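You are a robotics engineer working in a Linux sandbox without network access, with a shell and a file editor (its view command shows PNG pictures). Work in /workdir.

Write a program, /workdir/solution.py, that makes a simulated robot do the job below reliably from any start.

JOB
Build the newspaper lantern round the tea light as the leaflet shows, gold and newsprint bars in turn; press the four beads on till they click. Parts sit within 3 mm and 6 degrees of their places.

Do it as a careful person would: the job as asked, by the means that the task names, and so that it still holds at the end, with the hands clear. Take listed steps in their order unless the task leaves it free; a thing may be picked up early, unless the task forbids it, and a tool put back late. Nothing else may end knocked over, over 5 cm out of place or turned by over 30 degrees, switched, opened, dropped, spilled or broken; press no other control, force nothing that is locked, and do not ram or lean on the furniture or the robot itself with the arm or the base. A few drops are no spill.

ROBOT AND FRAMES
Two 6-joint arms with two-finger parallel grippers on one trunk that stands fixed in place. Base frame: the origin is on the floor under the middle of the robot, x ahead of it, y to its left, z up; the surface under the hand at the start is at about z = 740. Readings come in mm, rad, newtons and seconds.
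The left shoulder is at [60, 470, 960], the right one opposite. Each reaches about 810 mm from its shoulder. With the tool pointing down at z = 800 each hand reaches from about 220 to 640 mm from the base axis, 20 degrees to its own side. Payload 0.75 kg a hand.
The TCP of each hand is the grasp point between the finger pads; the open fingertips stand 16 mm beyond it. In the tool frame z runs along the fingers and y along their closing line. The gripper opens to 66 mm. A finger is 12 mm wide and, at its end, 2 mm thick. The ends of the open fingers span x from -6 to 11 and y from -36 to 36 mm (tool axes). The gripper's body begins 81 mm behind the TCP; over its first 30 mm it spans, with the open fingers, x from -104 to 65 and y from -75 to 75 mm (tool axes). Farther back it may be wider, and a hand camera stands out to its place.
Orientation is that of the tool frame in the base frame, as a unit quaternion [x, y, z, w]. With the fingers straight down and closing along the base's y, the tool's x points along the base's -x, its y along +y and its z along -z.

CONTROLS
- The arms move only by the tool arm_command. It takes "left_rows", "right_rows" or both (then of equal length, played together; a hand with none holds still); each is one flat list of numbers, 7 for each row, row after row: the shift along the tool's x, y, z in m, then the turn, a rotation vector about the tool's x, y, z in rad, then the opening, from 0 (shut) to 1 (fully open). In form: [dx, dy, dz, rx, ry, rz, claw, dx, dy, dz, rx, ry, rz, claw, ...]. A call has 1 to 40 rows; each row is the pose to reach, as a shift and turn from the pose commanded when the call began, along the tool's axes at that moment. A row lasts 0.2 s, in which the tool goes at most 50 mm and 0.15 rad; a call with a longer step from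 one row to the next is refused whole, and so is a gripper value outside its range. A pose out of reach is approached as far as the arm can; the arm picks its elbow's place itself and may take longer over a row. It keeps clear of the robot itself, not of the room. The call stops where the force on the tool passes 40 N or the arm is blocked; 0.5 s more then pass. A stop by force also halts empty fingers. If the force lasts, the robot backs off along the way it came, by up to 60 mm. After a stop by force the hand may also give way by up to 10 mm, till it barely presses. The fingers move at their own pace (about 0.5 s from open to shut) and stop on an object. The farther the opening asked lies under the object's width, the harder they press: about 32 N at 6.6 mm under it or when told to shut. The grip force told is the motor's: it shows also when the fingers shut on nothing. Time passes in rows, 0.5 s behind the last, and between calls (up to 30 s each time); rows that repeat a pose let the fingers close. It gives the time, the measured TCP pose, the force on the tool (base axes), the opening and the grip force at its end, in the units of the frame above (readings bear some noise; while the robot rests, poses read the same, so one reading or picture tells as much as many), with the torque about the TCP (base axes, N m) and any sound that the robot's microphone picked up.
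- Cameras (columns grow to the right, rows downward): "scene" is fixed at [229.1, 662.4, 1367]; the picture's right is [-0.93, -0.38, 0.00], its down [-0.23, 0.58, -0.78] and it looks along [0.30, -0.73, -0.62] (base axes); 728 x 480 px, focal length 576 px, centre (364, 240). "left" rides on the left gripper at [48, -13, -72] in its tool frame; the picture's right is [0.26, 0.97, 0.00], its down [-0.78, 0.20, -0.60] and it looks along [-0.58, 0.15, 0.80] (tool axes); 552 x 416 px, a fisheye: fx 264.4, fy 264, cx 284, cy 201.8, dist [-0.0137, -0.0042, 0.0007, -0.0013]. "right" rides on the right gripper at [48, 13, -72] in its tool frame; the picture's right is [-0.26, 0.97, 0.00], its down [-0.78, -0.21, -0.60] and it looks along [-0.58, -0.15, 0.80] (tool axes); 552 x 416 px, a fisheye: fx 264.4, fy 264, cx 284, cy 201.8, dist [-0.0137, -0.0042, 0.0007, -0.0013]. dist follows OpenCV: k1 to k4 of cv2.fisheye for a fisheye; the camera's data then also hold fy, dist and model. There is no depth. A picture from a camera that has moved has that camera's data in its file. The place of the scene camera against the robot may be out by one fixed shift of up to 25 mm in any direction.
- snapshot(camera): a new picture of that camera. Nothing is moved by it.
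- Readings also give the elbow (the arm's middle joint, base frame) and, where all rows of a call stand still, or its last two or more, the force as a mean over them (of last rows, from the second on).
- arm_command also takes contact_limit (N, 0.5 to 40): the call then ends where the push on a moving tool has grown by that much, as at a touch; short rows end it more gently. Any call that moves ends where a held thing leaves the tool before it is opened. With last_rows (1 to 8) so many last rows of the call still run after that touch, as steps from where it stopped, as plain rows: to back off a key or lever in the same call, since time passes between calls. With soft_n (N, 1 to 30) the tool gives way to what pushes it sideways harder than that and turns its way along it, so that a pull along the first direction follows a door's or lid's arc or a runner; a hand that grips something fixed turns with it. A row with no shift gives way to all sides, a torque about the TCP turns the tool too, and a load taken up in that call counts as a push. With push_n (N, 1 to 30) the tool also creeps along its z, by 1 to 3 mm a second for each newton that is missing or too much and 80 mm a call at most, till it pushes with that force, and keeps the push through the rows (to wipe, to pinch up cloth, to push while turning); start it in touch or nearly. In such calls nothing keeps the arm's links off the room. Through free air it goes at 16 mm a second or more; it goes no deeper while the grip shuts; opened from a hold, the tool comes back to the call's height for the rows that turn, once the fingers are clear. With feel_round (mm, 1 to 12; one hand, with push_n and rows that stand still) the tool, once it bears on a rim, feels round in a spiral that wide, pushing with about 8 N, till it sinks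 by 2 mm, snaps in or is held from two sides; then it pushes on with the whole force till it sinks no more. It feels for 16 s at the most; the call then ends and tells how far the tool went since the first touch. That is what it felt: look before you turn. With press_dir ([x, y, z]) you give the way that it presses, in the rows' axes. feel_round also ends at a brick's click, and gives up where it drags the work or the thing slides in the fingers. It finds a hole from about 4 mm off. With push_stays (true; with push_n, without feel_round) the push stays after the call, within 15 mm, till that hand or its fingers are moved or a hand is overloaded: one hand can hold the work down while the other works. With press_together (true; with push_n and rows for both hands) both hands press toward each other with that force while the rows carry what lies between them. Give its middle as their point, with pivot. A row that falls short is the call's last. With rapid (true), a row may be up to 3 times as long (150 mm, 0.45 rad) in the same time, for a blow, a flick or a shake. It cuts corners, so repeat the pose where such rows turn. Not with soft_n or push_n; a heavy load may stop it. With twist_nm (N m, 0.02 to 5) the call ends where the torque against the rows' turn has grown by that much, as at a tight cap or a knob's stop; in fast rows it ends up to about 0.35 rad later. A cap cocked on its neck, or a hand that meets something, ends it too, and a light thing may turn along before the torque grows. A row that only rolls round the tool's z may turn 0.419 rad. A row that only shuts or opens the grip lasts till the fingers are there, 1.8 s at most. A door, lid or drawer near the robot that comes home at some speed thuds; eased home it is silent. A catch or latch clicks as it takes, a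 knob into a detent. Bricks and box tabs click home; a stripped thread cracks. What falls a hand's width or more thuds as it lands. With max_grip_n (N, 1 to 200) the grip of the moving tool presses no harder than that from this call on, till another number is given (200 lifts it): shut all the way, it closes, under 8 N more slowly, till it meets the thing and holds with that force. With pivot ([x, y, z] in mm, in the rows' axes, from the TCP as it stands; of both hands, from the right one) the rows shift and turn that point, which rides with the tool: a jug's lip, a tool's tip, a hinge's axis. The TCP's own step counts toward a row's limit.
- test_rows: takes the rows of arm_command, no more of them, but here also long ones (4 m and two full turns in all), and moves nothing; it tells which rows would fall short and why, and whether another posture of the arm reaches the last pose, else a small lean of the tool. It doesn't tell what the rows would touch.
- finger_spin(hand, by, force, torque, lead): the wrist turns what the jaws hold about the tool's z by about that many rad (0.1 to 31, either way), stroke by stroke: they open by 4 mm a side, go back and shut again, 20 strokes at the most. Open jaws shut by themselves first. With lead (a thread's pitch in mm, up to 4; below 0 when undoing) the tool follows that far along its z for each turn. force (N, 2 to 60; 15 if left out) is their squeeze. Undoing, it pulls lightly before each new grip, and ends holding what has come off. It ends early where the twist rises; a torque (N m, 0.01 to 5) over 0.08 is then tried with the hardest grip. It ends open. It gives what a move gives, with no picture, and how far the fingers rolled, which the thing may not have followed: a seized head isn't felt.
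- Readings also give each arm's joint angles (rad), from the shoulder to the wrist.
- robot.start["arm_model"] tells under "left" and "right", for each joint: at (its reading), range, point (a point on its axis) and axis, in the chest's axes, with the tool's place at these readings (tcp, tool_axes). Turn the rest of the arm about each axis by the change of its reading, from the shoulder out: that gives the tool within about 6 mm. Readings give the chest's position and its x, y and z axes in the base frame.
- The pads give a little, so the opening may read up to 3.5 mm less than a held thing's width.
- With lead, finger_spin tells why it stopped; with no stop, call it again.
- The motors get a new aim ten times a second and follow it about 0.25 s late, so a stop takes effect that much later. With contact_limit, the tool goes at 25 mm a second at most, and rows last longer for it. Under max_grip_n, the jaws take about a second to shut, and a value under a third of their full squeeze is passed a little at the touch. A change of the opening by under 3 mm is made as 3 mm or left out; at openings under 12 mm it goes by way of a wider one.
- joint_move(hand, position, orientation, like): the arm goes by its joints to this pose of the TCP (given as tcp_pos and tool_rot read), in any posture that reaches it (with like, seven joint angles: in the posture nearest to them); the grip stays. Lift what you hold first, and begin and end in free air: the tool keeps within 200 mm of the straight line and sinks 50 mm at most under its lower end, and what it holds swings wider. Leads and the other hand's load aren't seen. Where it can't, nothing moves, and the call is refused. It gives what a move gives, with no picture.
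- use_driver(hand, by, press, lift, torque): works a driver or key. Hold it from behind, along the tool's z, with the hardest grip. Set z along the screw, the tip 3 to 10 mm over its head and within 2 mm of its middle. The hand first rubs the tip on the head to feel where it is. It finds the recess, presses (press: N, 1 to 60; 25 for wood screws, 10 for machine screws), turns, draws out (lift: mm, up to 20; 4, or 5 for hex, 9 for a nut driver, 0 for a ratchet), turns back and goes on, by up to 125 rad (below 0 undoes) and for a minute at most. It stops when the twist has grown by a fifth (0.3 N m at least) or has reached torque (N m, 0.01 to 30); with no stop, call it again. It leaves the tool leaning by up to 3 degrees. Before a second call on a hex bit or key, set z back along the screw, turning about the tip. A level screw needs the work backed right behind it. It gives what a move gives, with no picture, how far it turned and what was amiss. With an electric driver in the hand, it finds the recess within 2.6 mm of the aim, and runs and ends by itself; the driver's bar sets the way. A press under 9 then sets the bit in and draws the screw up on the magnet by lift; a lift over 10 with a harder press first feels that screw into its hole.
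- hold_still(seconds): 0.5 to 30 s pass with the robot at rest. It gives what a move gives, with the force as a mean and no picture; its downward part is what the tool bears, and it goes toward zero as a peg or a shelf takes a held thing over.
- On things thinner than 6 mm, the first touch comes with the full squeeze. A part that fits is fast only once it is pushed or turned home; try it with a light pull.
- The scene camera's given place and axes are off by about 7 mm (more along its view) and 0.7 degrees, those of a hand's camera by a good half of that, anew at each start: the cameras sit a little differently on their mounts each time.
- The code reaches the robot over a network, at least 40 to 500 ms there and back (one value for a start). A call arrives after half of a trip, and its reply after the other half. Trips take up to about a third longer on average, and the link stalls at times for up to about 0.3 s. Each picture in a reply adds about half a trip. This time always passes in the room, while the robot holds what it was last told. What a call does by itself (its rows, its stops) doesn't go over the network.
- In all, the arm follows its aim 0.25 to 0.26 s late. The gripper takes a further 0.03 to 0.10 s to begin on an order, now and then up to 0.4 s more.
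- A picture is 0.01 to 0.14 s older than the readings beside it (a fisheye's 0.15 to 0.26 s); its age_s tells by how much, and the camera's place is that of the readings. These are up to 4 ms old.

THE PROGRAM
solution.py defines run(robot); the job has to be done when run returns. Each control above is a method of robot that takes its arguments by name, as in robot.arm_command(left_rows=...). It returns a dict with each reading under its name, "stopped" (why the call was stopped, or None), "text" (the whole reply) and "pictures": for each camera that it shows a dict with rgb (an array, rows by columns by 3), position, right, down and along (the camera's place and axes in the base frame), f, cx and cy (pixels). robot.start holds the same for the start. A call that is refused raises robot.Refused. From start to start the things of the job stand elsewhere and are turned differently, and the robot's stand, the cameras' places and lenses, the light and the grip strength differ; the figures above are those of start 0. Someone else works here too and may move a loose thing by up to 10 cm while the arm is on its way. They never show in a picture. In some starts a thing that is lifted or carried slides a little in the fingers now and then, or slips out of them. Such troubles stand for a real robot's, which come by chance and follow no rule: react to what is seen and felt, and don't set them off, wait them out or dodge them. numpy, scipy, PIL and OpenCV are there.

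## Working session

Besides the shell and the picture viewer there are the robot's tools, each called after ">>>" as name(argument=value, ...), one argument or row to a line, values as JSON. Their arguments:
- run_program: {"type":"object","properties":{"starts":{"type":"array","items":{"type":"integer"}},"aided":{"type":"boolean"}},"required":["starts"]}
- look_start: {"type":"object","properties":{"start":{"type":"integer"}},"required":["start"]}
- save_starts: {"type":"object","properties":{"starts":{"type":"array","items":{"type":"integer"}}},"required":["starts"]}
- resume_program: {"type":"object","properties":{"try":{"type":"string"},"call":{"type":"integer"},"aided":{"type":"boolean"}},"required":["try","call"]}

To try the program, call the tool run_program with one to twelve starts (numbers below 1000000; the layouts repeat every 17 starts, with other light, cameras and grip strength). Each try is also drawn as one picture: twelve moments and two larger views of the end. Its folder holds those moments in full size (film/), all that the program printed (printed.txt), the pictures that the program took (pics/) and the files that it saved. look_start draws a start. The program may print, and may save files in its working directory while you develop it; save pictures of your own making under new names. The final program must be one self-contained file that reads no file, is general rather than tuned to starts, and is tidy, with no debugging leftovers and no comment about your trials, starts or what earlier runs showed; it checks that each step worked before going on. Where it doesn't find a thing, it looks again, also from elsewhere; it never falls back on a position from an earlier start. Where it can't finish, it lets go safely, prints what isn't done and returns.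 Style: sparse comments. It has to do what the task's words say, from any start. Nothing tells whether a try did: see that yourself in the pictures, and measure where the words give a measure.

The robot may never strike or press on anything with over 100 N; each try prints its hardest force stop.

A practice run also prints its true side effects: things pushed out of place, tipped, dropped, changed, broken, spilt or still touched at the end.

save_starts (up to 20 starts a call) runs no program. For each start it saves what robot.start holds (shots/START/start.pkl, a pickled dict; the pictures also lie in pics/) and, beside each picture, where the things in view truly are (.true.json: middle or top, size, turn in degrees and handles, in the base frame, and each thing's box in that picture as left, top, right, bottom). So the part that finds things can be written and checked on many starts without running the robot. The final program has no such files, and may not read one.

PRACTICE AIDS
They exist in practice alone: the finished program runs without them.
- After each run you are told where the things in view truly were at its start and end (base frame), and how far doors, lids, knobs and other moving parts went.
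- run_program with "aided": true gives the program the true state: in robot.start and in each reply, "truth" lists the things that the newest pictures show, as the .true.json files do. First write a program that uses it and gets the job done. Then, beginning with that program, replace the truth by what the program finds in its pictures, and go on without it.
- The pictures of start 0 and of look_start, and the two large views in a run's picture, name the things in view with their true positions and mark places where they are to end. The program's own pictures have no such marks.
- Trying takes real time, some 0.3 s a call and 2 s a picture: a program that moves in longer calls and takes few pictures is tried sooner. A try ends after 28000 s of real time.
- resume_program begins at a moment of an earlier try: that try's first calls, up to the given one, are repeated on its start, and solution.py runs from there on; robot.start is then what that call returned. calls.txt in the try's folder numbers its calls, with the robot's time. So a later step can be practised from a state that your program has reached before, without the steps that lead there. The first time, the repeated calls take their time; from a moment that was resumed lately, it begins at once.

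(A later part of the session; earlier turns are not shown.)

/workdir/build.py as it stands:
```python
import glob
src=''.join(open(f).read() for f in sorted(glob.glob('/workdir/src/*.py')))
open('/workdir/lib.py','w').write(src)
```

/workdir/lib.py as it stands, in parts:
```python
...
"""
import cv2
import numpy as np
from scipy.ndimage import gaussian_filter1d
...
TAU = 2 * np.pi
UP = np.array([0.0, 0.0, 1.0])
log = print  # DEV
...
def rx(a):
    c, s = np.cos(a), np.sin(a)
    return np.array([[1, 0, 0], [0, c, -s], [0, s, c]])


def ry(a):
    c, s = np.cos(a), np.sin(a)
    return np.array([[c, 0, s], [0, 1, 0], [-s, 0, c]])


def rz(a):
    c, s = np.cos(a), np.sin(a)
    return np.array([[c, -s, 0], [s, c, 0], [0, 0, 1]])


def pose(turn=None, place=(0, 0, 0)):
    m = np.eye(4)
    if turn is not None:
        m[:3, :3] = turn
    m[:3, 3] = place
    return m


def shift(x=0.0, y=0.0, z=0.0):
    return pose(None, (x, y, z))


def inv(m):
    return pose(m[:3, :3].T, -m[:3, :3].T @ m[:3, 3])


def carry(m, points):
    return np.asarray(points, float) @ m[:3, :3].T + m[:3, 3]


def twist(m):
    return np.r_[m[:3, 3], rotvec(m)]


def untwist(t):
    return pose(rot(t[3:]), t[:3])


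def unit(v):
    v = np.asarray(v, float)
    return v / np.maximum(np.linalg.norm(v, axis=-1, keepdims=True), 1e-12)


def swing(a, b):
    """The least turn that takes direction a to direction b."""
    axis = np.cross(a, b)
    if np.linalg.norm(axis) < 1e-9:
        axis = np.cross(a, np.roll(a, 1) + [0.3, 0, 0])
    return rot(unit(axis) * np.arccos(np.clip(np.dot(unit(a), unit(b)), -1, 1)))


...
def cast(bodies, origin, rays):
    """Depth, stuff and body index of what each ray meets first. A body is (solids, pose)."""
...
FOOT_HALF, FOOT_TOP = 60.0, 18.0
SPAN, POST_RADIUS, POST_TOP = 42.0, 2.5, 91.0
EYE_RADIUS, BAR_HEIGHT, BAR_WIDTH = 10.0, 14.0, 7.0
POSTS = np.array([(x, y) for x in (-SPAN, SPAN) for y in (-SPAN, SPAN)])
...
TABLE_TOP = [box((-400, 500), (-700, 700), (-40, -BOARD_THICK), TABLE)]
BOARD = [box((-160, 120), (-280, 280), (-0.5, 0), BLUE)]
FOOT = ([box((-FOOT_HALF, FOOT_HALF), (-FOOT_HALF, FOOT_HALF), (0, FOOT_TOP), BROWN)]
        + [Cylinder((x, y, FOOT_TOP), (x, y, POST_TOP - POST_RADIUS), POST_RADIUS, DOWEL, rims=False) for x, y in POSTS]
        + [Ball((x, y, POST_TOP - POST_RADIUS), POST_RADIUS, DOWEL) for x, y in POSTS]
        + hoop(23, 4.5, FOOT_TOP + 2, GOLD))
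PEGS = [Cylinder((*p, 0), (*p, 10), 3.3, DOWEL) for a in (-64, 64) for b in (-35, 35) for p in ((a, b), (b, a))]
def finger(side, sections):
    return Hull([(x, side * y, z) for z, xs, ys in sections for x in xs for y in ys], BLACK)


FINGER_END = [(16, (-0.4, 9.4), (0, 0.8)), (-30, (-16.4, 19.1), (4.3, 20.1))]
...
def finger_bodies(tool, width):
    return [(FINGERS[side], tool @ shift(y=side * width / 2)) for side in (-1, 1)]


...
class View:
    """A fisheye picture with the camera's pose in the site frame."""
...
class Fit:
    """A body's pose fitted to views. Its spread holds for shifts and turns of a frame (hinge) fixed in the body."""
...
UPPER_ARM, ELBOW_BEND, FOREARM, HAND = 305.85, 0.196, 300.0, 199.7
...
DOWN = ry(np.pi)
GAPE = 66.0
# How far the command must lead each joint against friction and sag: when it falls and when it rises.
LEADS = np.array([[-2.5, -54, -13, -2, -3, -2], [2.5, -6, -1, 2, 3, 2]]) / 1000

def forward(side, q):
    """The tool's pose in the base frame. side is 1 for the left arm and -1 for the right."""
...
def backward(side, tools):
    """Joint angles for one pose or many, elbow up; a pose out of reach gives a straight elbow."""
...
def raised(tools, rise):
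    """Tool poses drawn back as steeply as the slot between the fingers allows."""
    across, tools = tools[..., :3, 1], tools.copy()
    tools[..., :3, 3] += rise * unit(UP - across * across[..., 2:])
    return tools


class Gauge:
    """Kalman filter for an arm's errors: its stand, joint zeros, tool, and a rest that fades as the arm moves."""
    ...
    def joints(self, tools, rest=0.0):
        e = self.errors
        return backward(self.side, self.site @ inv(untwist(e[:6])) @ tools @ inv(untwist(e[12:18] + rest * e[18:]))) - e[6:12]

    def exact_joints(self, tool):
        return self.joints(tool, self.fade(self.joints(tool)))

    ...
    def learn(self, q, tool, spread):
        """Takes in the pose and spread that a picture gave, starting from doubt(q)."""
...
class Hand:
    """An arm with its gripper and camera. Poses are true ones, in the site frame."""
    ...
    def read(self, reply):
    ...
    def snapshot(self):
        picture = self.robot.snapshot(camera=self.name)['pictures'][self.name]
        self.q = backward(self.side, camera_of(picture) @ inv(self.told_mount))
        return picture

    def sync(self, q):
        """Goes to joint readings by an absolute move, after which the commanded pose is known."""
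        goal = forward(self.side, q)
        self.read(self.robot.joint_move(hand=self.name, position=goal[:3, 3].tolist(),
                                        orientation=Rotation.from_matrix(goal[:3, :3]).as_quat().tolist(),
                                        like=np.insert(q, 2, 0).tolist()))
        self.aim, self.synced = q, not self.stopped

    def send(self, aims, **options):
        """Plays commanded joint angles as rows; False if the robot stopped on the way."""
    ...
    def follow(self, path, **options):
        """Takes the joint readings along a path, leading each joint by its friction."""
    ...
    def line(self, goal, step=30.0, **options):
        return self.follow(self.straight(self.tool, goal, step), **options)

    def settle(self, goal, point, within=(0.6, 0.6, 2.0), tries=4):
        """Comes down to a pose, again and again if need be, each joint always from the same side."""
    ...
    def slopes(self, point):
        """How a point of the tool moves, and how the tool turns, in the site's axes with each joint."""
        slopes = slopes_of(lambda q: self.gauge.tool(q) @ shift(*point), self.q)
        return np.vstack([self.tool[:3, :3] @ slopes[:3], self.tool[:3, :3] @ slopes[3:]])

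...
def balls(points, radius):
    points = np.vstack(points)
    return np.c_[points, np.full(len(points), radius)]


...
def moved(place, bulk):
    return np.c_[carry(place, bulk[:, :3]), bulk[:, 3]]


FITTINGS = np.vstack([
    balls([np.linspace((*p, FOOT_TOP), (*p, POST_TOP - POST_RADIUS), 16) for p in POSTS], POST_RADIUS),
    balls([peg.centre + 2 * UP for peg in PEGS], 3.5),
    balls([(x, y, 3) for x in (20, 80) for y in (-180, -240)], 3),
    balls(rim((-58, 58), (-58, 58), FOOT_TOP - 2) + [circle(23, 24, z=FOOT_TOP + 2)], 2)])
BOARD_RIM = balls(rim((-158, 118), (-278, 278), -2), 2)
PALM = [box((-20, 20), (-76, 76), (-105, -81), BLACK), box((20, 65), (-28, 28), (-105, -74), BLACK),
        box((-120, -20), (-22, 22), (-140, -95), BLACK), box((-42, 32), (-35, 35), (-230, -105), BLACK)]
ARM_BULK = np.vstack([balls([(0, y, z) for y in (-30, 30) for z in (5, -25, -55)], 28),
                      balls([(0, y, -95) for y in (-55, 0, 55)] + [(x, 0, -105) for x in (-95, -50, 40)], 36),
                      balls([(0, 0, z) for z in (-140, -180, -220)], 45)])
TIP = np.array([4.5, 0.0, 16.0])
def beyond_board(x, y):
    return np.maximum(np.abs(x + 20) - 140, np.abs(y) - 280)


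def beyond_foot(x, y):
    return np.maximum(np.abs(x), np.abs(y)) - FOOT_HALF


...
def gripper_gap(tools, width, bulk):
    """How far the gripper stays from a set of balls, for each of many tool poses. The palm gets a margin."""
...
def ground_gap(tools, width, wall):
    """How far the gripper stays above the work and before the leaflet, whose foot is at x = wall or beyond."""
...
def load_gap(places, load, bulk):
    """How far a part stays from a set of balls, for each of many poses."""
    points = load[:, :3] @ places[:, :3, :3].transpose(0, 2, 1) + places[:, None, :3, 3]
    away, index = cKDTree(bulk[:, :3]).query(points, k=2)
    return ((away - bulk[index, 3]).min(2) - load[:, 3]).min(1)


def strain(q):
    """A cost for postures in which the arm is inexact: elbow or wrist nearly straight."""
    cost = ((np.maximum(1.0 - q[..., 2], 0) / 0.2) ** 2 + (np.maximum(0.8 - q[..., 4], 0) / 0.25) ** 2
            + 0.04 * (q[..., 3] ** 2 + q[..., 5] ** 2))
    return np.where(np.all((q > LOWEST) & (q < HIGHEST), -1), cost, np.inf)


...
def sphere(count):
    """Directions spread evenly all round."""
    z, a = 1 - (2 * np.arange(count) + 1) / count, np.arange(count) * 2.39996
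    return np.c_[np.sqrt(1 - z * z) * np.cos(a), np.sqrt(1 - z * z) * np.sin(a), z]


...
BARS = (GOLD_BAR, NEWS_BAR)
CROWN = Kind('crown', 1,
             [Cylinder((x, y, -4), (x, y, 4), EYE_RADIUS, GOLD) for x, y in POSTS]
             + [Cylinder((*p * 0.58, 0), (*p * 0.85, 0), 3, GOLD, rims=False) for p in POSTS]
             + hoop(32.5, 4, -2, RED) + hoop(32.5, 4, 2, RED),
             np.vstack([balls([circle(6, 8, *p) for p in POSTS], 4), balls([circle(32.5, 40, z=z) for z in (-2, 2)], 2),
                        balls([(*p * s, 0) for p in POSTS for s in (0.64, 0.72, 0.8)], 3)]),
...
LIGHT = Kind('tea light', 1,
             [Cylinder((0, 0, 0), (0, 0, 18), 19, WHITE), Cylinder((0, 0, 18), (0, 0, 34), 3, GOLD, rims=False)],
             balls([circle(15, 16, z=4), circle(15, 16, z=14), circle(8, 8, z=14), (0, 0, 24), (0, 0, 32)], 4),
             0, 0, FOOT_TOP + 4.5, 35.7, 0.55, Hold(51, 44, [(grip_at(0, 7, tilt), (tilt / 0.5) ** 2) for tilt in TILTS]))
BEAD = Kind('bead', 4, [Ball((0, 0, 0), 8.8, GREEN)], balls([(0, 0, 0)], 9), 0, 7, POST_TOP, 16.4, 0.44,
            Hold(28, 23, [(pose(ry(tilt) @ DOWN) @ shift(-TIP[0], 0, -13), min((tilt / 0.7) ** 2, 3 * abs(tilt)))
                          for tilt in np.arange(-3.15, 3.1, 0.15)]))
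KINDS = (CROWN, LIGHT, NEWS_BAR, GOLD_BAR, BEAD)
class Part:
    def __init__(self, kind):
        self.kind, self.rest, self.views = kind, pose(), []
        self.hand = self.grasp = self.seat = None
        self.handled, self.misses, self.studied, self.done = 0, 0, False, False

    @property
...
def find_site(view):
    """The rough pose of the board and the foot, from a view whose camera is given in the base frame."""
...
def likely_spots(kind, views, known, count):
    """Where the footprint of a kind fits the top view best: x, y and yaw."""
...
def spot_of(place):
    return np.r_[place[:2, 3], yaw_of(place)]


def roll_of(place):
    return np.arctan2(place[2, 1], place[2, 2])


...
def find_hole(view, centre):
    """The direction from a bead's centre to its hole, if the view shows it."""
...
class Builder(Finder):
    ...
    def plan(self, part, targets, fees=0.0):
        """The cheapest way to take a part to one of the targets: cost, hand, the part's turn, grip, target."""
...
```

View /workdir/v/a.png

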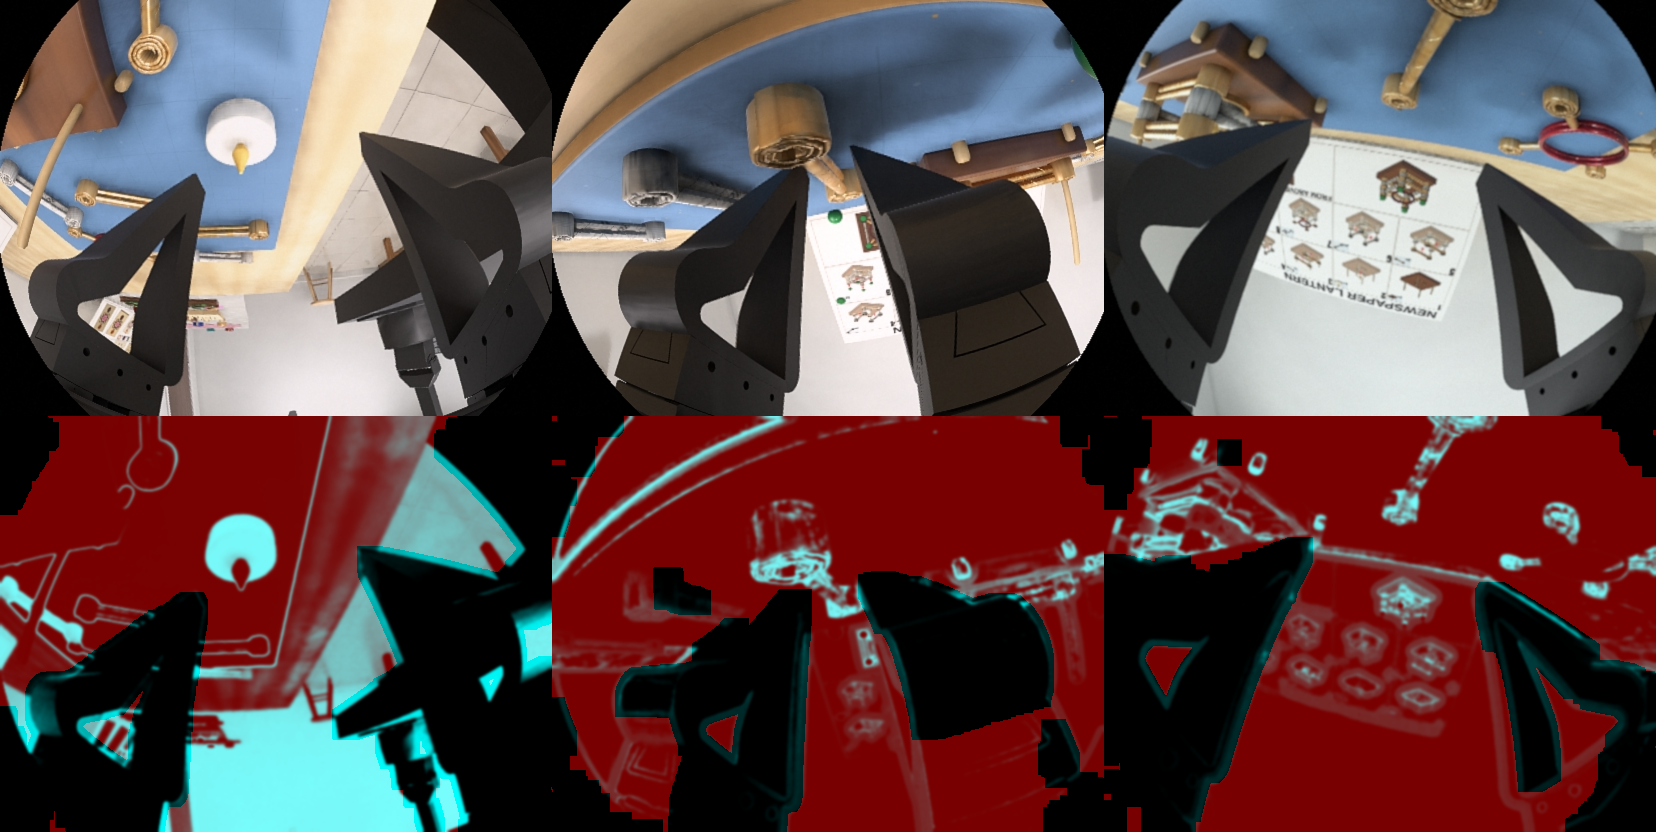

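```bash
cd /workdir && cat > src/i_cell.py <<'E'


# ---------------------------------------------------------------- moving about and looking

class Trouble(Exception):
    """A step did not go as it should."""


def dome(elevations, count):
    return np.array([rz(a) @ ry(-e)[:, 0] for e in elevations for a in np.arange(count) * TAU / count])


STEEP, SLANT, AROUND = dome((0.85, 1.1, 1.4), 8), dome((0.75, 1.0), 12), dome((0.45, 0.7, 0.95), 18)


class Cell:
    """The two hands among the parts."""

    def __init__(self, robot):
        self.robot, self.hands = robot, [Hand(robot, 'left'), Hand(robot, 'right')]
        self.parts, self.lost = [], [Part(kind) for kind in KINDS for _ in range(kind.count)]
        self.foot, self.wall = pose(), 152.0

    def other(self, hand):
        return self.hands[hand is self.hands[0]]

    def lose(self, part, how):
        if part.hand:
            part.hand.let_go()
        part.seat = None
        self.parts.remove(part)
        self.lost.append(part)
        raise Trouble(f'a {part.kind.name} {how}')

    def check(self, hand):
        """Raises if the hand has lost what it held or its last move was cut short."""
        if hand.load and ('left the tool' in (hand.stopped or '') or hand.width < hand.load.kind.width * 0.4):
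            self.lose(hand.load, 'slipped from the fingers')
        if hand.stopped:
            raise Trouble(hand.stopped)

    def bulk(self, without=None):
        return np.vstack([FITTINGS, BOARD_RIM] + [p.bulk for p in self.parts if p is not without and not p.hand])

    def gap(self, tools, width, bulk):
        near = cKDTree(tools[:, :3, 3]).query(bulk[:, :3], distance_upper_bound=230)[0] < np.inf
        return np.minimum(gripper_gap(tools, width, bulk[near]), ground_gap(tools, width, self.wall))

    def rate(self, hand, tools, widths, bulk, rises=(0,), comfort=6.0):
        """A cost for each tool pose, and for the way up from it; infinite where it won't do."""
        flat = tools.reshape(-1, 4, 4)
        cost = np.maximum(strain(hand.gauge.joints(flat)), strain(hand.gauge.joints(raised(flat, rises[-1]))) - 1)
        gap = np.full(len(flat), 80.0)
        for rise in rises:
            for width in widths:
                fit = np.flatnonzero(cost < np.inf)
                if len(fit):
                    gap[fit] = np.minimum(gap[fit], self.gap(raised(flat[fit], rise), width, bulk))
                    cost[gap < 0.1 * comfort] = np.inf
        return (cost + 3 * np.maximum(1 - gap / comfort, 0) ** 2).reshape(tools.shape[:-2])

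    def cheapest(self, hand, tools, fees, *terms):
        """The least sum of fee and rate among many tool poses, and its index."""
        flat, fees = tools.reshape(-1, 4, 4), np.broadcast_to(fees, tools.shape[:-2]).ravel()
        least, best = fees + strain(hand.gauge.joints(flat)), (np.inf, 0)
        for batch in np.array_split(np.argsort(least), len(flat) // 100 + 1):
            if least[batch[0]] >= best[0]:
                break
            cost = fees[batch] + self.rate(hand, flat[batch], *terms)
            best = min(best, (cost.min(), batch[np.argmin(cost)]))
        return best[0], np.unravel_index(best[1], tools.shape[:-2])

    @staticmethod
    def arm_bulk(hand, q):
        tool, wrist = hand.gauge.tool(q), hand.gauge.tool(q * [1, 1, 1, 1, 0, 1])
        forearm = carry(tool, (0, 0, -HAND)) - np.arange(1, 6)[:, None] * 60 * wrist[:3, 2]
        return np.vstack([moved(tool, ARM_BULK), balls([forearm], 45)])

    def apart(self, hand, path, bulk):
        """The least room between an arm on its path and a set of balls."""
        own = np.vstack([self.arm_bulk(hand, q) for q in path])
        return (cdist(own[:, :3], bulk[:, :3]) - own[:, 3:] - bulk[:, 3]).min()

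    def route(self, hand, goal):
        """Joint readings along a way to the goal, raised at the shoulder as far as the things below ask for."""
        count = int(np.abs((goal - hand.q) * [4, 4, 3, 2, 2, 1]).max() / 0.25) + 5
        share = np.linspace(0, 1, 2 * count + 1)[:, None]
        hump = np.abs(np.sin(np.pi * share)) ** 0.7 * np.eye(6)[1]
        bulk, best = self.bulk(), None
        for lift in (0, 0.05, 0.1, 0.16, 0.24, 0.34, 0.48):
            path = hand.q + (goal - hand.q) * share - lift * hump
            tools = np.array([hand.gauge.tool(q) for q in path])
            gap = self.gap(tools, max(hand.width, hand.opening), bulk)
            if hand.load:
                places, load = tools @ hand.load.grasp, hand.load.kind.bulk
                gap = np.minimum(gap, load_gap(places, load, bulk))
                gap = np.minimum(gap, [np.min(moved(p, load) @ [0, 0, 1, -1]) for p in places])
            gone = np.linalg.norm(tools[:, :3, 3] - tools[[0, -1], None, :3, 3], axis=2)
            spare = (gap - np.minimum((gap[[0, -1], None] + 0.15 * gone).min(0) - 2, 25)).min()
            if best is None or spare > best[0] + 1:
                best = spare, path[2::2]
            if spare >= 0:
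                break
        return best[1]

    def travel(self, hand, tool):
        goal, other = hand.gauge.exact_joints(tool), self.other(hand)
        if strain(goal) == np.inf:
            raise Trouble('a pose is out of reach')
        hand.sync()
        path, bulk = self.route(hand, goal), self.arm_bulk(other, other.q)
        ends = self.apart(hand, [hand.q, goal] if other.load else [hand.q], bulk)
        if self.apart(hand, path, bulk) < min(20, ends - 3):
            self.park(hand if other.load else other)
            path = self.route(hand, goal)
        hand.trim = np.zeros(6)
        hand.follow(path)
        self.check(hand)

    def park(self, hand):
        home = backward(hand.side, pose(DOWN, (330, hand.side * 400, 1000)))
        if np.abs(hand.q - home).max() > 0.1:
            hand.sync()
            hand.follow(self.route(hand, home))
            self.check(hand)

    def blockers(self, hand):
        other = self.other(hand)
        return finger_bodies(hand.tool, hand.width) + finger_bodies(other.tool, other.width) + [(PALM, other.tool)]

    def bodies(self, without=None):
        return [p.body for p in self.parts if p is not without] + [(TABLE_TOP, pose())]

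    def look(self, hand, picture=None):
        """Takes a picture and lets the board and the foot in it correct the arm's gauge."""
        picture = picture or hand.snapshot()
        doubt, tool = hand.gauge.doubt(hand.q), hand.tool
        view = View(picture, tool @ hand.mount)
        sights = [(view, BOARD + FOOT, self.blockers(hand) + self.bodies())]
        sure = np.diag(doubt)[:3].max() < 5
        for reaches in ((10, 4, 4), (40, 20, 8, 4, 4))[not sure:]:
            fit = Fit(sights, pose(), doubt, reaches, hinge=tool)
            view.trusted = fit.cover > 0.6 and fit.count > 15
            if view.trusted:
                hand.gauge.learn(hand.q, inv(fit.place) @ tool, fit.spread)
                break
        view.camera, view.blockers = hand.tool @ hand.mount, self.blockers(hand)
        log('  look', hand.name, twist(inv(tool) @ hand.tool) * [1, 1, 1, 57, 57, 57], round(fit.cover, 2), fit.count)
        return view

    def fit(self, part, views, spread, reaches, hinge=np.eye(4)):
        others = self.bodies(part) + [(BOARD, pose()), (FOOT + PEGS, self.foot)]
        fit = Fit([(view, part.kind.shape, view.blockers + others) for view in views], part.place, spread, reaches, hinge=hinge)
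        log('  fit', part.kind.name, twist(inv(part.place) @ fit.place) * [1, 1, 1, 57, 57, 57], round(fit.cover, 2), fit.count)
        return fit

    def vantage(self, hands, points, directions, distances, fees=0.0, avoid=None):
        """Brings the camera of one of the hands to see some points from one of the directions, and tells which hand."""
        target = points.mean(0)
        eyes = np.array([target + d * directions for d in distances]).reshape(-1, 3)
        fees = np.ravel([fees + np.zeros(len(directions)) + 0.7 * k for k in range(len(distances))])
        along = unit(target - eyes)
        across = unit(np.cross(along, UP + [1e-3, 0, 0]))
        frames = np.tile(np.eye(4), (len(eyes), 1, 1))
        frames[:, :3] = np.stack([np.cross(across, along), across, along, eyes], -1)
        best = np.inf, None, None
        for hand in hands:
            # The target is to show just above the fingertips.
            tools = frames[:, None] @ [pose(rz(a) @ ry(0.3)) @ shift(*-hand.mount[:3, 3]) for a in np.arange(8) * TAU / 8]
            cost = 0.4 * self.rate(hand, tools, (GAPE,), self.bulk(), comfort=150) + fees[:, None]
            other = self.other(hand)
            stands = avoid or [other.q]
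            bulk, there = np.vstack([self.arm_bulk(other, q) for q in stands]), other.gauge.tool(stands[0])
            gripper = finger_bodies(there, other.width) + [(PALM, there)] if other.load else []
            for i, j in zip(*np.unravel_index(np.argsort(cost, None), cost.shape)):
                if cost[i, j] >= best[0]:
                    break
                hidden = cast(gripper, eyes[i], unit(points - eyes[i]))[0] < np.linalg.norm(points - eyes[i], axis=1) - 3
                q = hand.gauge.exact_joints(tools[i, j])
                total = cost[i, j] + 6 * hidden.mean() + 0.1 * np.abs(q - hand.q).max()
                if total < best[0] and strain(q) < np.inf and (not other.load or self.apart(hand, [q], bulk) > 8):
                    best = total, hand, tools[i, j]
        cost, hand, tool = best
        if not hand:
            raise Trouble('there is no view of the work')
        log('  vantage', hand.name, round(cost, 2), hand.gauge.exact_joints(tool))
        hand.opening = GAPE
        if np.abs(hand.gauge.exact_joints(tool) - hand.q).max() > 0.1:
            self.travel(hand, tool)
        return hand
E
cat > src/j_find.py <<'E'


# ---------------------------------------------------------------- finding the parts

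LOOKOUTS = np.array([(x, side * y, 0.0) for side in (1, -1) for x, y in ((-90, 85), (70, 85), (70, 235), (-90, 235))])


def awkward(part):
    """Whether a part lies otherwise than flat on the board."""
    return part.place[2, 2] < 0.995 or beyond_board(*part.bulk[:, :2].T).max() > -5


class Finder(Cell):
    def calibrate(self, hand):
        """Finds how the camera truly sits on the hand, from pictures of the fingers at two openings."""
        shots = [(self.robot.start['pictures'][hand.name], hand.width)]
        hand.grip(30)
        shots.append((hand.snapshot(), hand.width))
        hand.grip(GAPE)
        sights = [(View(picture, hand.mount),
                   [finger(side, [(z, xs, np.add(ys, width / 2)) for z, xs, ys in FINGER_END]) for side in (-1, 1)], [])
                  for picture, width in shots]
        fit = Fit(sights, pose(), [3] * 3 + [0.005] * 3, (25, 10, 4, 4))
        log('calibrate', twist(fit.place), fit.cover)
        hand.mount = inv(fit.place) @ hand.mount

    def locate(self, hand):
        """Finds the board and the foot with one hand's camera, from where it is or else from elsewhere."""
        for spot in (None, (300, 210), (400, 310), (400, 120)):
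            if spot:
                hand.jump(backward(hand.side, pose(ry(-0.25) @ DOWN, (spot[0], hand.side * spot[1], 1060))))
            picture = hand.snapshot() if spot else self.robot.start['pictures'][hand.name]
            hand.gauge = Gauge(hand.side, find_site(View(picture, forward(hand.side, hand.q) @ hand.mount)))
            if self.look(hand, picture).trusted:
                return
        raise Trouble('the board with the foot is not to be seen')

    def free_hands(self):
        return [hand for hand in self.hands if not hand.load]

    def hole_of(self, bead, view):
        """The direction of a bead's hole, if the view shows it."""
        fit = self.fit(bead, [view], [4] * 3 + [1e-3] * 3, (20, 8, 4, 4))
        return find_hole(view, fit.place[:3, 3]) if fit.count > 6 else None

    def lies(self, part, place, views):
        """Notes where a loose part lies. A bead is taken to be upright unless the views speak against it."""
        turn, part.place, part.views = part.place[:3, :3], place, views
        self.wall = max(self.wall, part.bulk[:, 0].max() + 8)
        if part.kind is BEAD:
            near = sorted(views, key=lambda view: np.linalg.norm(view.camera[:3, 3] - place[:3, 3]))[:3]
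            holes = [hole for hole in (self.hole_of(part, view) for view in near) if hole is not None]
            if holes:
                turn = swing(-UP, np.sum(holes, 0))
            elif turn[2, 2] > 0.7 or max(unit(place[:3, 3] - view.camera[:3, 3]) @ turn[:, 2] for view in near) > 0.6:
                turn = np.eye(3)
            part.place = pose(turn, place[:3, 3])

    def close_views(self, place):
        """Two close views of a spot, from either side of it."""
        views, point = [], place[None, :3, 3]
        fees = 2 * (SLANT @ place[:3, 0]) ** 2
        for _ in range(2):
            views.append(self.look(self.vantage(self.free_hands(), point, SLANT, (175, 205), fees)))
            fees = fees + 4 * (1 + SLANT @ unit(views[-1].camera[:3, 3] - point[0]))
        return views

    def study(self, part):
        """Looks more closely at a part that lies awkwardly."""
        part.studied, views = True, self.close_views(part.place)
        score, place = lay(part.kind, views, spot_of(part.place))
        log('  study', part.kind.name, round(score, 2), twist(place))
        if score < 0.6 * part.kind.clear:
            self.lose(part, 'is not where it was')
        views = part.views + views if np.linalg.norm((place - part.place)[:3, 3]) < 12 else views
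        self.lies(part, lay(part.kind, views, spot_of(place))[1], views)

    def search(self, views, thorough):
        """Looks for the lost parts in the views. If thorough, it goes and checks doubtful finds."""
        for kind in KINDS:
            wanted = [part for part in self.lost if part.kind is kind]
            known = np.vstack([FITTINGS] + [part.bulk for part in self.parts])
            spots = likely_spots(kind, views, known, len(wanted) + 2) if wanted else []
            for score, place in sorted((lay(kind, views, spot) for spot in spots), key=lambda find: -find[0]):
                log('  find', kind.name, round(score, 2), twist(place))
                if not wanted or score < (0.5 if thorough else 1) * kind.clear:
                    break
                if load_gap(place[None], kind.bulk, known)[0] < -3.5:
                    continue
                seen = views
                if score < kind.clear:
                    seen = self.close_views(place)
                    score, place = lay(kind, seen, spot_of(place))
                    log('  closer', round(score, 2), twist(place))
                    if score < 0.85 * kind.clear:
                        continue
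                part = min(wanted, key=lambda p: np.linalg.norm((p.place - place)[:3, 3]))
                part.steady, part.studied = np.linalg.norm((part.place - place)[:3, 3]) < 6, seen is not views
                wanted.remove(part)
                self.lost.remove(part)
                self.parts.append(part)
                self.lies(part, place, seen)
                known = np.vstack([known, part.bulk])

    def survey(self, jitter):
        """Looks over the work surface until the lost parts are found, first near where one was last."""
        views, points = [], LOOKOUTS + jitter
        if self.parts:
            points = points[np.argsort(np.linalg.norm(points - self.lost[-1].place[:3, 3], axis=1))]
        for point in points:
            views.append(self.look(self.vantage(self.free_hands(), point[None], STEEP, (225, 255), 6 * (1 - STEEP[:, 2]))))
            if len(views) == len(points) or (self.parts and len(views) in (2, 4)):
                self.search(views, len(views) > 2)
            if not self.lost:
                return
E
cat > src/k_job.py <<'E'


# ---------------------------------------------------------------- the job

def slot(x, y, z, yaw=0.0):
    return pose(rz(yaw), (x, y, z))


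def layer(index):
    z = FOOT_TOP + BAR_HEIGHT * (index + 0.5)
    return [slot(0, s, z) if index % 2 else slot(s, 0, z, np.pi / 2) for s in (SPAN, -SPAN)]


STEPS = ([(LIGHT, [slot(0, 0, FOOT_TOP)])] + [(BARS[i % 2], layer(i)) for i in range(4)]
         + [(CROWN, [slot(0, 0, 78)]), (BEAD, [slot(x, y, 89) for x, y in POSTS])])
LEANS = np.array([ry(a) @ rx(b) @ DOWN for a in np.arange(-1, 1.05, 0.1) for b in np.arange(-0.9, 0.95, 0.1)])


def offset(part, seat):
    """How far the part's points are from a seat, sideways and upward, at the most."""
    points = part.kind.bulk[:, :3]
    moves = carry(part.place, points) - np.array([carry(seat @ turn, points) for turn in part.kind.turns])
    moves = moves[np.argmin(np.abs(moves).sum((1, 2)))]
    if not part.kind.period:
        moves[:, :2] = moves[:, :2].mean(0)
    return np.linalg.norm(moves[:, :2], axis=1).max(), moves[:, 2].max()


def patience(part):
    """The cost up to which a direct way is better than setting the part down for a new grip."""
    return 7 + 6 * part.handled


class Builder(Finder):
    def cheapest_release(self, hand, part, tools, fees):
        rises = np.linspace(2, max(POST_TOP + 10 - tools[..., 2, 3].mean(), 20), 4)
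        return self.cheapest(hand, tools, fees, (part.kind.width + 2, part.kind.hold.loose), self.bulk(part), rises)

    def plans(self, part, seats):
        """Ways to take a part, for one of the seats or just to set it down better: cost, part, hand, hold, grip."""
        kind = part.kind
        targets = np.vstack([self.foot @ seat @ kind.turns for seat in seats])
        for hand in self.hands:
            for hold, direct in ((kind.hold, True), (kind.makeshift, False)):
                grips = kind.turns[:, None] @ hold.grips
                take = hold.fees + self.rate(hand, part.place @ grips, (hold.wide,), self.bulk(), (0, 15, 42))
                cost, best = take.min() + patience(part), np.argmin(take.min(0))
                if direct:
                    cost, (_, best) = self.cheapest_release(hand, part, targets[:, None] @ hold.grips, take.min(0))
                yield cost + 2 * part.misses, part, hand, hold, grips[np.argmin(take[:, best]), best]

    def confirm(self, part, hand):
        """Looks whether a loose part still lies where it did, and refines its pose."""
        kind, view, turn = part.kind, self.look(hand), part.place[:3, :3]
        flat = [3, 3, 0.2, 0.003, 0.003, 0.1 if kind.period else 0.003]
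        fit = self.fit(part, [view], flat, (12, 5, 4), pose(turn.T))
        if fit.cover > 0.55 and fit.count > 8:
            part.place = fit.place
            return True
        score, place = lay(kind, [view], spot_of(part.place), (roll_of(part.place),))
        log('  confirm', round(score, 2), twist(place))
        if score > kind.clear:
            part.place = place if kind.period else pose(turn, place[:3, 3])
        return score > kind.clear

    def pick(self, part, hand, hold, grip):
        kind, hover = part.kind, raised(part.place @ grip, 42)
        hand.opening = GAPE if self.gap(hover[None], GAPE, self.bulk())[0] > 12 else hold.wide
        self.travel(hand, hover)
        if not self.confirm(part, hand) and not part.steady:
            self.lose(part, 'is not where it was')
        hand.opening, part.steady = hold.wide, False
        for _ in range(3):
            hand.settle(part.place @ grip, TIP, (1.5, 0.9, 1.3), 3)
            self.check(hand)
            self.confirm(part, hand)
            miss = twist(shift(*-TIP) @ inv(hand.tool) @ part.place @ grip @ shift(*TIP))
            if np.all(np.abs(miss[:3]) < (2.5, 1.6, 2.2)):
                break
        hand.grip(0)
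        log('  shut', hand.width, miss * [1, 1, 1, 57, 57, 57])
        if not kind.width * 0.6 < hand.width < kind.width + (8.5 if kind in BARS else 2.5):
            part.misses += 1
            hand.grip(max(hold.wide, hand.width + 8))
            self.lose(part, 'was not caught')
        grasp = shift(*TIP) @ untwist(miss * [1, 0, 1, 0, 1, 0]) @ shift(*-TIP) @ inv(grip)
        if kind in BARS and hand.width < kind.width + 1:
            grasp[:3, :3] = swing(grasp[:3, 1], [0, np.sign(grasp[1, 1]), 0]) @ grasp[:3, :3]
        hand.take(part, grasp)
        hand.line(shift(z=40) @ hand.tool, 15)
        self.check(hand)

    def fetch(self, kind, seats):
        """Takes up the handiest loose part of a kind and tells with which hand."""
        while True:
            loose = [part for part in self.parts if part.kind is kind and part.seat is None]
            cost, part, hand, hold, grip = min((plan for part in loose for plan in self.plans(part, seats)),
                                               key=lambda plan: plan[0], default=[np.inf] * 5)
            if cost == np.inf:
                raise Trouble(f'no {kind.name} is to be had')
            if part.studied or not awkward(part):
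                break
            self.study(part)
        log('=====', kind.name, round(cost, 1), hand.name, hold is kind.hold, twist(part.place), twist(grip @ shift(*TIP) @ pose(DOWN)))
        self.pick(part, hand, hold, grip)
        return hand

    def inspect(self, hand):
        """Shows a held bead to the cameras till one of them finds its hole."""
        bead, watcher, centre = hand.load, self.other(hand), np.array([-110, 0, 150.0])
        ways = sorted((ry(a)[:, 2] for a in (0, -1.65, 1.05)), key=lambda way: way @ bead.grasp[:3, 2])
        turns = np.array([rz(a) @ ry(b) @ DOWN for a in np.arange(24) * TAU / 24 for b in np.arange(-1.5, 1.6, 0.25)])
        tools = np.array([pose(turn, centre - turn @ bead.grasp[:3, 3]) for turn in turns])
        hole = self.hole_of(bead, self.look(hand)) if bead.grasp[2, 2] > -0.5 else None
        for way in ways:
            if hole is None:
                fees = 12 * (1 - turns @ way @ unit((-0.3, watcher.side, 0.1)))
                self.travel(hand, tools[self.cheapest(hand, tools, fees, (hand.width,), self.bulk(), (0,), 40)[1]])
                facing = sphere(300) @ hand.tool[:3, :3] @ way
                self.vantage([watcher], centre[None], sphere(300)[facing > 0.7], (150, 175, 200), 8 * (1 - facing[facing > 0.7]))
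                hole = self.hole_of(bead, self.look(watcher))
        if hole is None:
            hole = self.hole_of(bead, self.look(hand))
        # A hole that shows nowhere is under a pad.
        hole = np.array([0, 1.0, 0]) if hole is None else hole @ hand.tool[:3, :3]
        log('  hole in tool', hole, 'expected', -bead.grasp[:3, 2])
        bead.grasp[:3, :3] = swing(-UP, hole)

    def set_down(self, hand):
        """Lays the held part on a free spot of the board, as nearly upright as the arm can."""
        part, bulk = hand.load, self.bulk()
        kind, loose, lays = part.kind, part.kind.makeshift.loose, []
        for lean in LEANS:
            place = pose(lean @ part.grasp[:3, :3])
            tilt = np.arccos(np.clip(abs(place[2, 2]) if kind.period else place[2, 2], -1, 1))
            for drop in (0, 3, 6):
                rest = shift(z=drop - np.min(moved(place, kind.bulk) @ [0, 0, 1, -1])) @ place
                lays.append((6 * tilt + 20 * abs(place[2, 0]) * (kind in BARS) + 0.3 * drop, rest))
        fees, places = (np.array(a) for a in zip(*lays))
        gap = ground_gap(shift(y=170) @ places @ inv(part.grasp), loose, np.inf)
        fees = fees + np.where(gap > 1, 3 * np.maximum(1 - gap / 6, 0) ** 2, np.inf)
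        best = np.argsort(fees)[:5]
        spots = np.array([slot(x, y, 0, a) for x in range(-120, 81, 25) for y in range(-225, 226, 25)
                          for a in np.arange(12) * TAU / 12 if beyond_foot(x, y) > 25])
        room = load_gap(spots @ places[best[0]], kind.bulk, bulk)
        spots, room = spots[room > 6], room[room > 6]
        extra = 6 * np.maximum(1 - room / 40, 0) ** 2 + np.linalg.norm((spots - part.place)[:, :2, 3], axis=1) / 300
        tools = spots[:, None] @ places[best] @ inv(part.grasp)
        cost, at = self.cheapest(hand, tools, extra[:, None] + fees[best], (hand.width, loose), bulk, (0, 15, 42))
        log('  set down', round(cost, 1), twist(tools[at] @ part.grasp))
        if cost == np.inf:
            raise Trouble(f'there is no room to set a {kind.name} down')
        self.travel(hand, shift(z=35) @ tools[at])
        self.look(hand)
        hand.settle(tools[at], part.grasp[:3, 3], (4, 4, 2), 2)
        self.check(hand)
        part.handled += 1
        self.release(hand, max(loose, hand.width + 7), 45)
        self.lose(part, 'was set down')

    def release(self, hand, opening, rise):
        hand.let_go()
        hand.grip(opening)
        hand.line(raised(hand.tool, rise), 12)
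        self.check(hand)

    def measure(self, hand):
        """Finds the foot and the held part in new pictures of both hands."""
        part, views = hand.load, [self.look(h) for h in self.hands]
        others = self.bodies() + [(BOARD, pose())]
        self.foot = Fit([(view, FOOT, view.blockers + others) for view in views], self.foot,
                        (0.6, 0.6, 0.2, 0.001, 0.001, 0.008), (4, 4), prior=pose()).place
        spread = np.array([3, 0.8, 3, 0.03, 0.12, 0.025]) * np.repeat([1, 0.01 if part.kind is BEAD else 1], 3)
        for reaches in ((14, 7, 4, 4), (35, 20, 10, 4, 4)):
            fit = self.fit(part, views, spread, reaches, inv(part.grasp) @ shift(*TIP))
            if fit.cover > 0.45:
                part.place = fit.place
                log('  foot', twist(self.foot) * [1, 1, 1, 57, 57, 57], 'part', twist(part.place) * [1, 1, 1, 57, 57, 57])
                return
        part.misses += 1
        raise Trouble(f'a {part.kind.name} is not as it should be in the fingers')

    def thread(self, hand, seat):
        """Brings the held part over its seat and lowers it until the posts, or the ring, have taken it."""
        part, watcher = hand.load, self.other(hand)
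        kind = part.kind
        touch, above = (z + kind.under - seat[2, 3] for z in (kind.mouth, POST_TOP + 14))

        def goal(rise):
            return shift(z=rise) @ self.foot @ seat @ inv(part.grasp)

        self.travel(hand, goal(above))
        sight = unit(carry(goal(touch) @ hand.mount, (0, 0, 0)) - part.place[:3, 3])
        self.vantage([watcher], carry(shift(z=touch) @ seat, kind.bulk[::3, :3]), AROUND, (170, 200, 240),
                     3 * (AROUND @ sight) ** 2, [hand.gauge.exact_joints(goal(r)) for r in (touch, 0, above + 15)])
        if above > touch + 20:
            hand.line(goal(touch + 14), 12)
            self.check(hand)
        self.measure(hand)
        for _ in range(3):
            for _ in range(4):
                hand.settle(goal(touch + 4), part.grasp[:3, 3], (0.6, 0.6, 1.5))
                self.check(hand)
                self.measure(hand)
                log('  offset', offset(part, self.foot @ seat))
                if offset(part, self.foot @ seat)[0] < 1.2:
                    break
            hand.line(goal(max(touch - 10, 0.5 if kind is BEAD else -1)), 2.5)
            self.check(hand)
            self.measure(hand)
            aside, up = offset(part, self.foot @ seat)
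            log('  entered', aside, up, touch)
            if aside < 2.5 and up < touch - 2:
                return up
            hand.line(shift(z=14) @ hand.tool, 5)
            self.check(hand)
        part.misses += 1
        raise Trouble(f'a {kind.name} does not go into its place')

    def put(self, hand, seat, turn):
        part, kind = hand.load, hand.load.kind
        hand.clicked = False
        up = self.thread(hand, seat @ turn)
        for _ in range(3):
            if kind.period:
                hand.line(shift(z=0.5 - up) @ hand.tool, 6)
                self.check(hand)
            grasp, part.seat = part.grasp, seat
            self.release(hand, kind.hold.loose, POST_TOP + 14 + kind.under - seat[2, 3])
            part.place = self.foot @ seat @ turn
            fit = self.fit(part, [self.look(h) for h in self.hands], (1.5, 1.5, 4, 0.03, 0.06, 0.03), (10, 4, 4))
            part.place = fit.place
            aside, up = offset(part, self.foot @ seat)
            log('  placed', aside, up)
            if fit.cover < 0.3 or aside > 4:
                self.lose(part, 'did not stay in its place')
            if up < (5 if kind is BEAD else 2.5):
                part.done = hand.clicked or kind is not BEAD
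                return
            hand.settle(part.place @ inv(grasp), TIP, (1.5, 1.2, 2), 2)
            hand.grip(0)
            hand.take(part, grasp)
            self.check(hand)

    def press(self, bead):
        """Presses a bead home with the fingertips, nearly shut and set along the way that the arm yields."""
        centre, point, plans = carry(self.foot @ bead.seat, 2 * UP), TIP + 6.5 * UP, []
        for hand in self.hands:
            out = centre - carry(inv(hand.gauge.site), (60, hand.side * 470, 0))
            leans = np.arange(-0.6, 0.61, 0.05)
            tools = np.array([[pose(rz(np.arctan2(out[1], out[0]) + a) @ rx(lean) @ DOWN, centre) @ shift(*-point)
                               for lean in leans] for a in (-np.pi / 2, np.pi / 2)])
            cost, at = self.cheapest(hand, tools, 6 * leans ** 2, (12,), self.bulk(bead), (-3, 15))
            plans.append((cost, hand, tools[at]))
        _, hand, tool = min(plans, key=lambda plan: plan[0])
        hand.opening = GAPE
        self.travel(hand, shift(z=30) @ tool)
        self.look(hand)
        hand.opening, hand.clicked = 12, False
        hand.line(shift(z=8) @ tool @ shift(z=-4), 8)
        hand.settle(tool @ shift(z=-4), point, (1, 0.8, 1.2), 3)
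        self.check(hand)
        hand.line(tool, 1.5)
        start, per_newton = hand.aim, -hand.slopes(point)[2] / 1000 / STIFFNESS
        for forces in ((5, 10), (14,), (18,), (22,)):
            if hand.clicked or not hand.send([start + force * per_newton for force in forces]):
                break
            log('  press', forces, hand.clicked, carry(hand.tool, point) - centre, hand.reply[hand.name + '_wrist_force'])
        bead.done = hand.clicked
        hand.opening = BEAD.hold.loose
        hand.send([start, start])
        hand.line(shift(z=30) @ tool, 15)
        self.check(hand)

    def advance(self, kind, seats):
        """Does the next thing toward having parts of a kind in all these seats."""
        waiting = [part for part in self.parts if part.seat is not None and not part.done and not part.hand]
        if waiting and kind is BEAD:
            return self.press(waiting[0])
        free = [seat for seat in seats if not any(part.seat is seat and not part.hand for part in self.parts)]
        hand = next((hand for hand in self.hands if hand.load), None) or self.fetch(kind, free)
        part = hand.load
        if kind is BEAD:
            self.inspect(hand)
        tools = np.array([self.foot @ seat @ kind.turns @ inv(part.grasp) for seat in free])
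        cost, (seat, turn) = self.cheapest_release(hand, part, tools, 0.0)
        log('  release cost', round(cost, 1))
        if cost > patience(part) + 3 or hand.width > kind.width + 1 or part.misses > 1 + 2 * part.handled:
            return self.set_down(hand)
        self.put(hand, free[seat], kind.turns[turn])

    def draw_back(self):
        """Lifts the hands, and what they hold, clear of the work."""
        for hand in self.hands:
            lowest = hand.load.bulk[:, 2].min() if hand.load else carry(hand.tool, TIP)[2]
            rise = (POST_TOP + 18 if beyond_foot(*hand.tool[:2, 3]) < 10 else 45) - lowest
            if rise > 5:
                hand.line(shift(z=rise) @ hand.tool if hand.load else raised(hand.tool, rise), 10)
                self.check(hand)

    def done(self, seat):
        return any(part.seat is seat and part.done for part in self.parts)

    def build(self):
        for hand in self.hands:
            self.calibrate(hand)
            self.locate(hand)
        for kind, seats in STEPS:
            troubles = []
            while not all(self.done(seat) for seat in seats):
                try:
                    self.draw_back()
                    if self.lost:
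                        self.survey(30 * rz(2.4 * len(troubles))[:, 0] * bool(len(troubles) > 1))
                    self.advance(kind, seats)
                except Trouble as trouble:
                    log('TROUBLE', trouble)
                    troubles.append(trouble)
                    if len(troubles) > 6 + 4 * len(seats):
                        raise

    def leave(self):
        """Sets down what is still held and takes the hands away."""
        steps = [self.draw_back] + [partial(self.set_down, hand) for hand in self.hands if hand.load]
        for step in steps + [partial(self.park, hand) for hand in self.hands]:
            with suppress(Trouble, self.robot.Refused):
                step()


def run(robot):
    builder = Builder(robot)
    try:
        builder.build()
    except (Trouble, robot.Refused) as trouble:
        missing = [kind.name for kind, seats in STEPS for seat in seats if not builder.done(seat)]
        print(f'Stopped because {trouble}. Not in place: {", ".join(missing)}.')
    builder.leave()
E
python - <<'E'
def sub(f,a,b,n=1):
    s=open(f).read(); assert a in s,(f,a); open(f,'w').write(s.replace(a,b,n))
sub('/workdir/src/a_base.py','import cv2\n','from contextlib import suppress\nfrom functools import partial\n\nimport cv2\n')
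f='/workdir/src/e_arm.py'
sub(f,'''    def sync(self, q):
        """Goes to joint readings by an absolute move, after which the commanded pose is known."""
''','''    def take(self, part, grasp):
        self.load, part.hand, part.grasp = part, self, grasp

    def let_go(self):
        part, self.load = self.load, None
        part.rest, part.hand = part.place, None

    def sync(self):
        if not self.synced:
            self.jump(self.q)

    def jump(self, q):
        """Goes to joint readings by an absolute move, after which the commanded pose is known."""
''')
sub(f,'''LEADS = np''','''LEADS = np''')
sub(f,'''/ 1000

''','''/ 1000
STIFFNESS = np.array([200, 200, 200, 60, 60, 20])  # N m per rad

''')
sub('/workdir/src/g_kinds.py','''        self.handled, self.misses, self.studied, self.done = 0, 0, False, False
''','''        self.handled = self.misses = 0
        self.studied = self.steady = self.done = False
''')
E
python build.py && python -c "import lib" && grep -n "STIFF" lib.py
```

```text
449:STIFFNESS = np.array([200, 200, 200, 60, 60, 20])  # N m per rad
1561:        start, per_newton = hand.aim, -hand.slopes(point)[2] / 1000 / STIFFNESS
```

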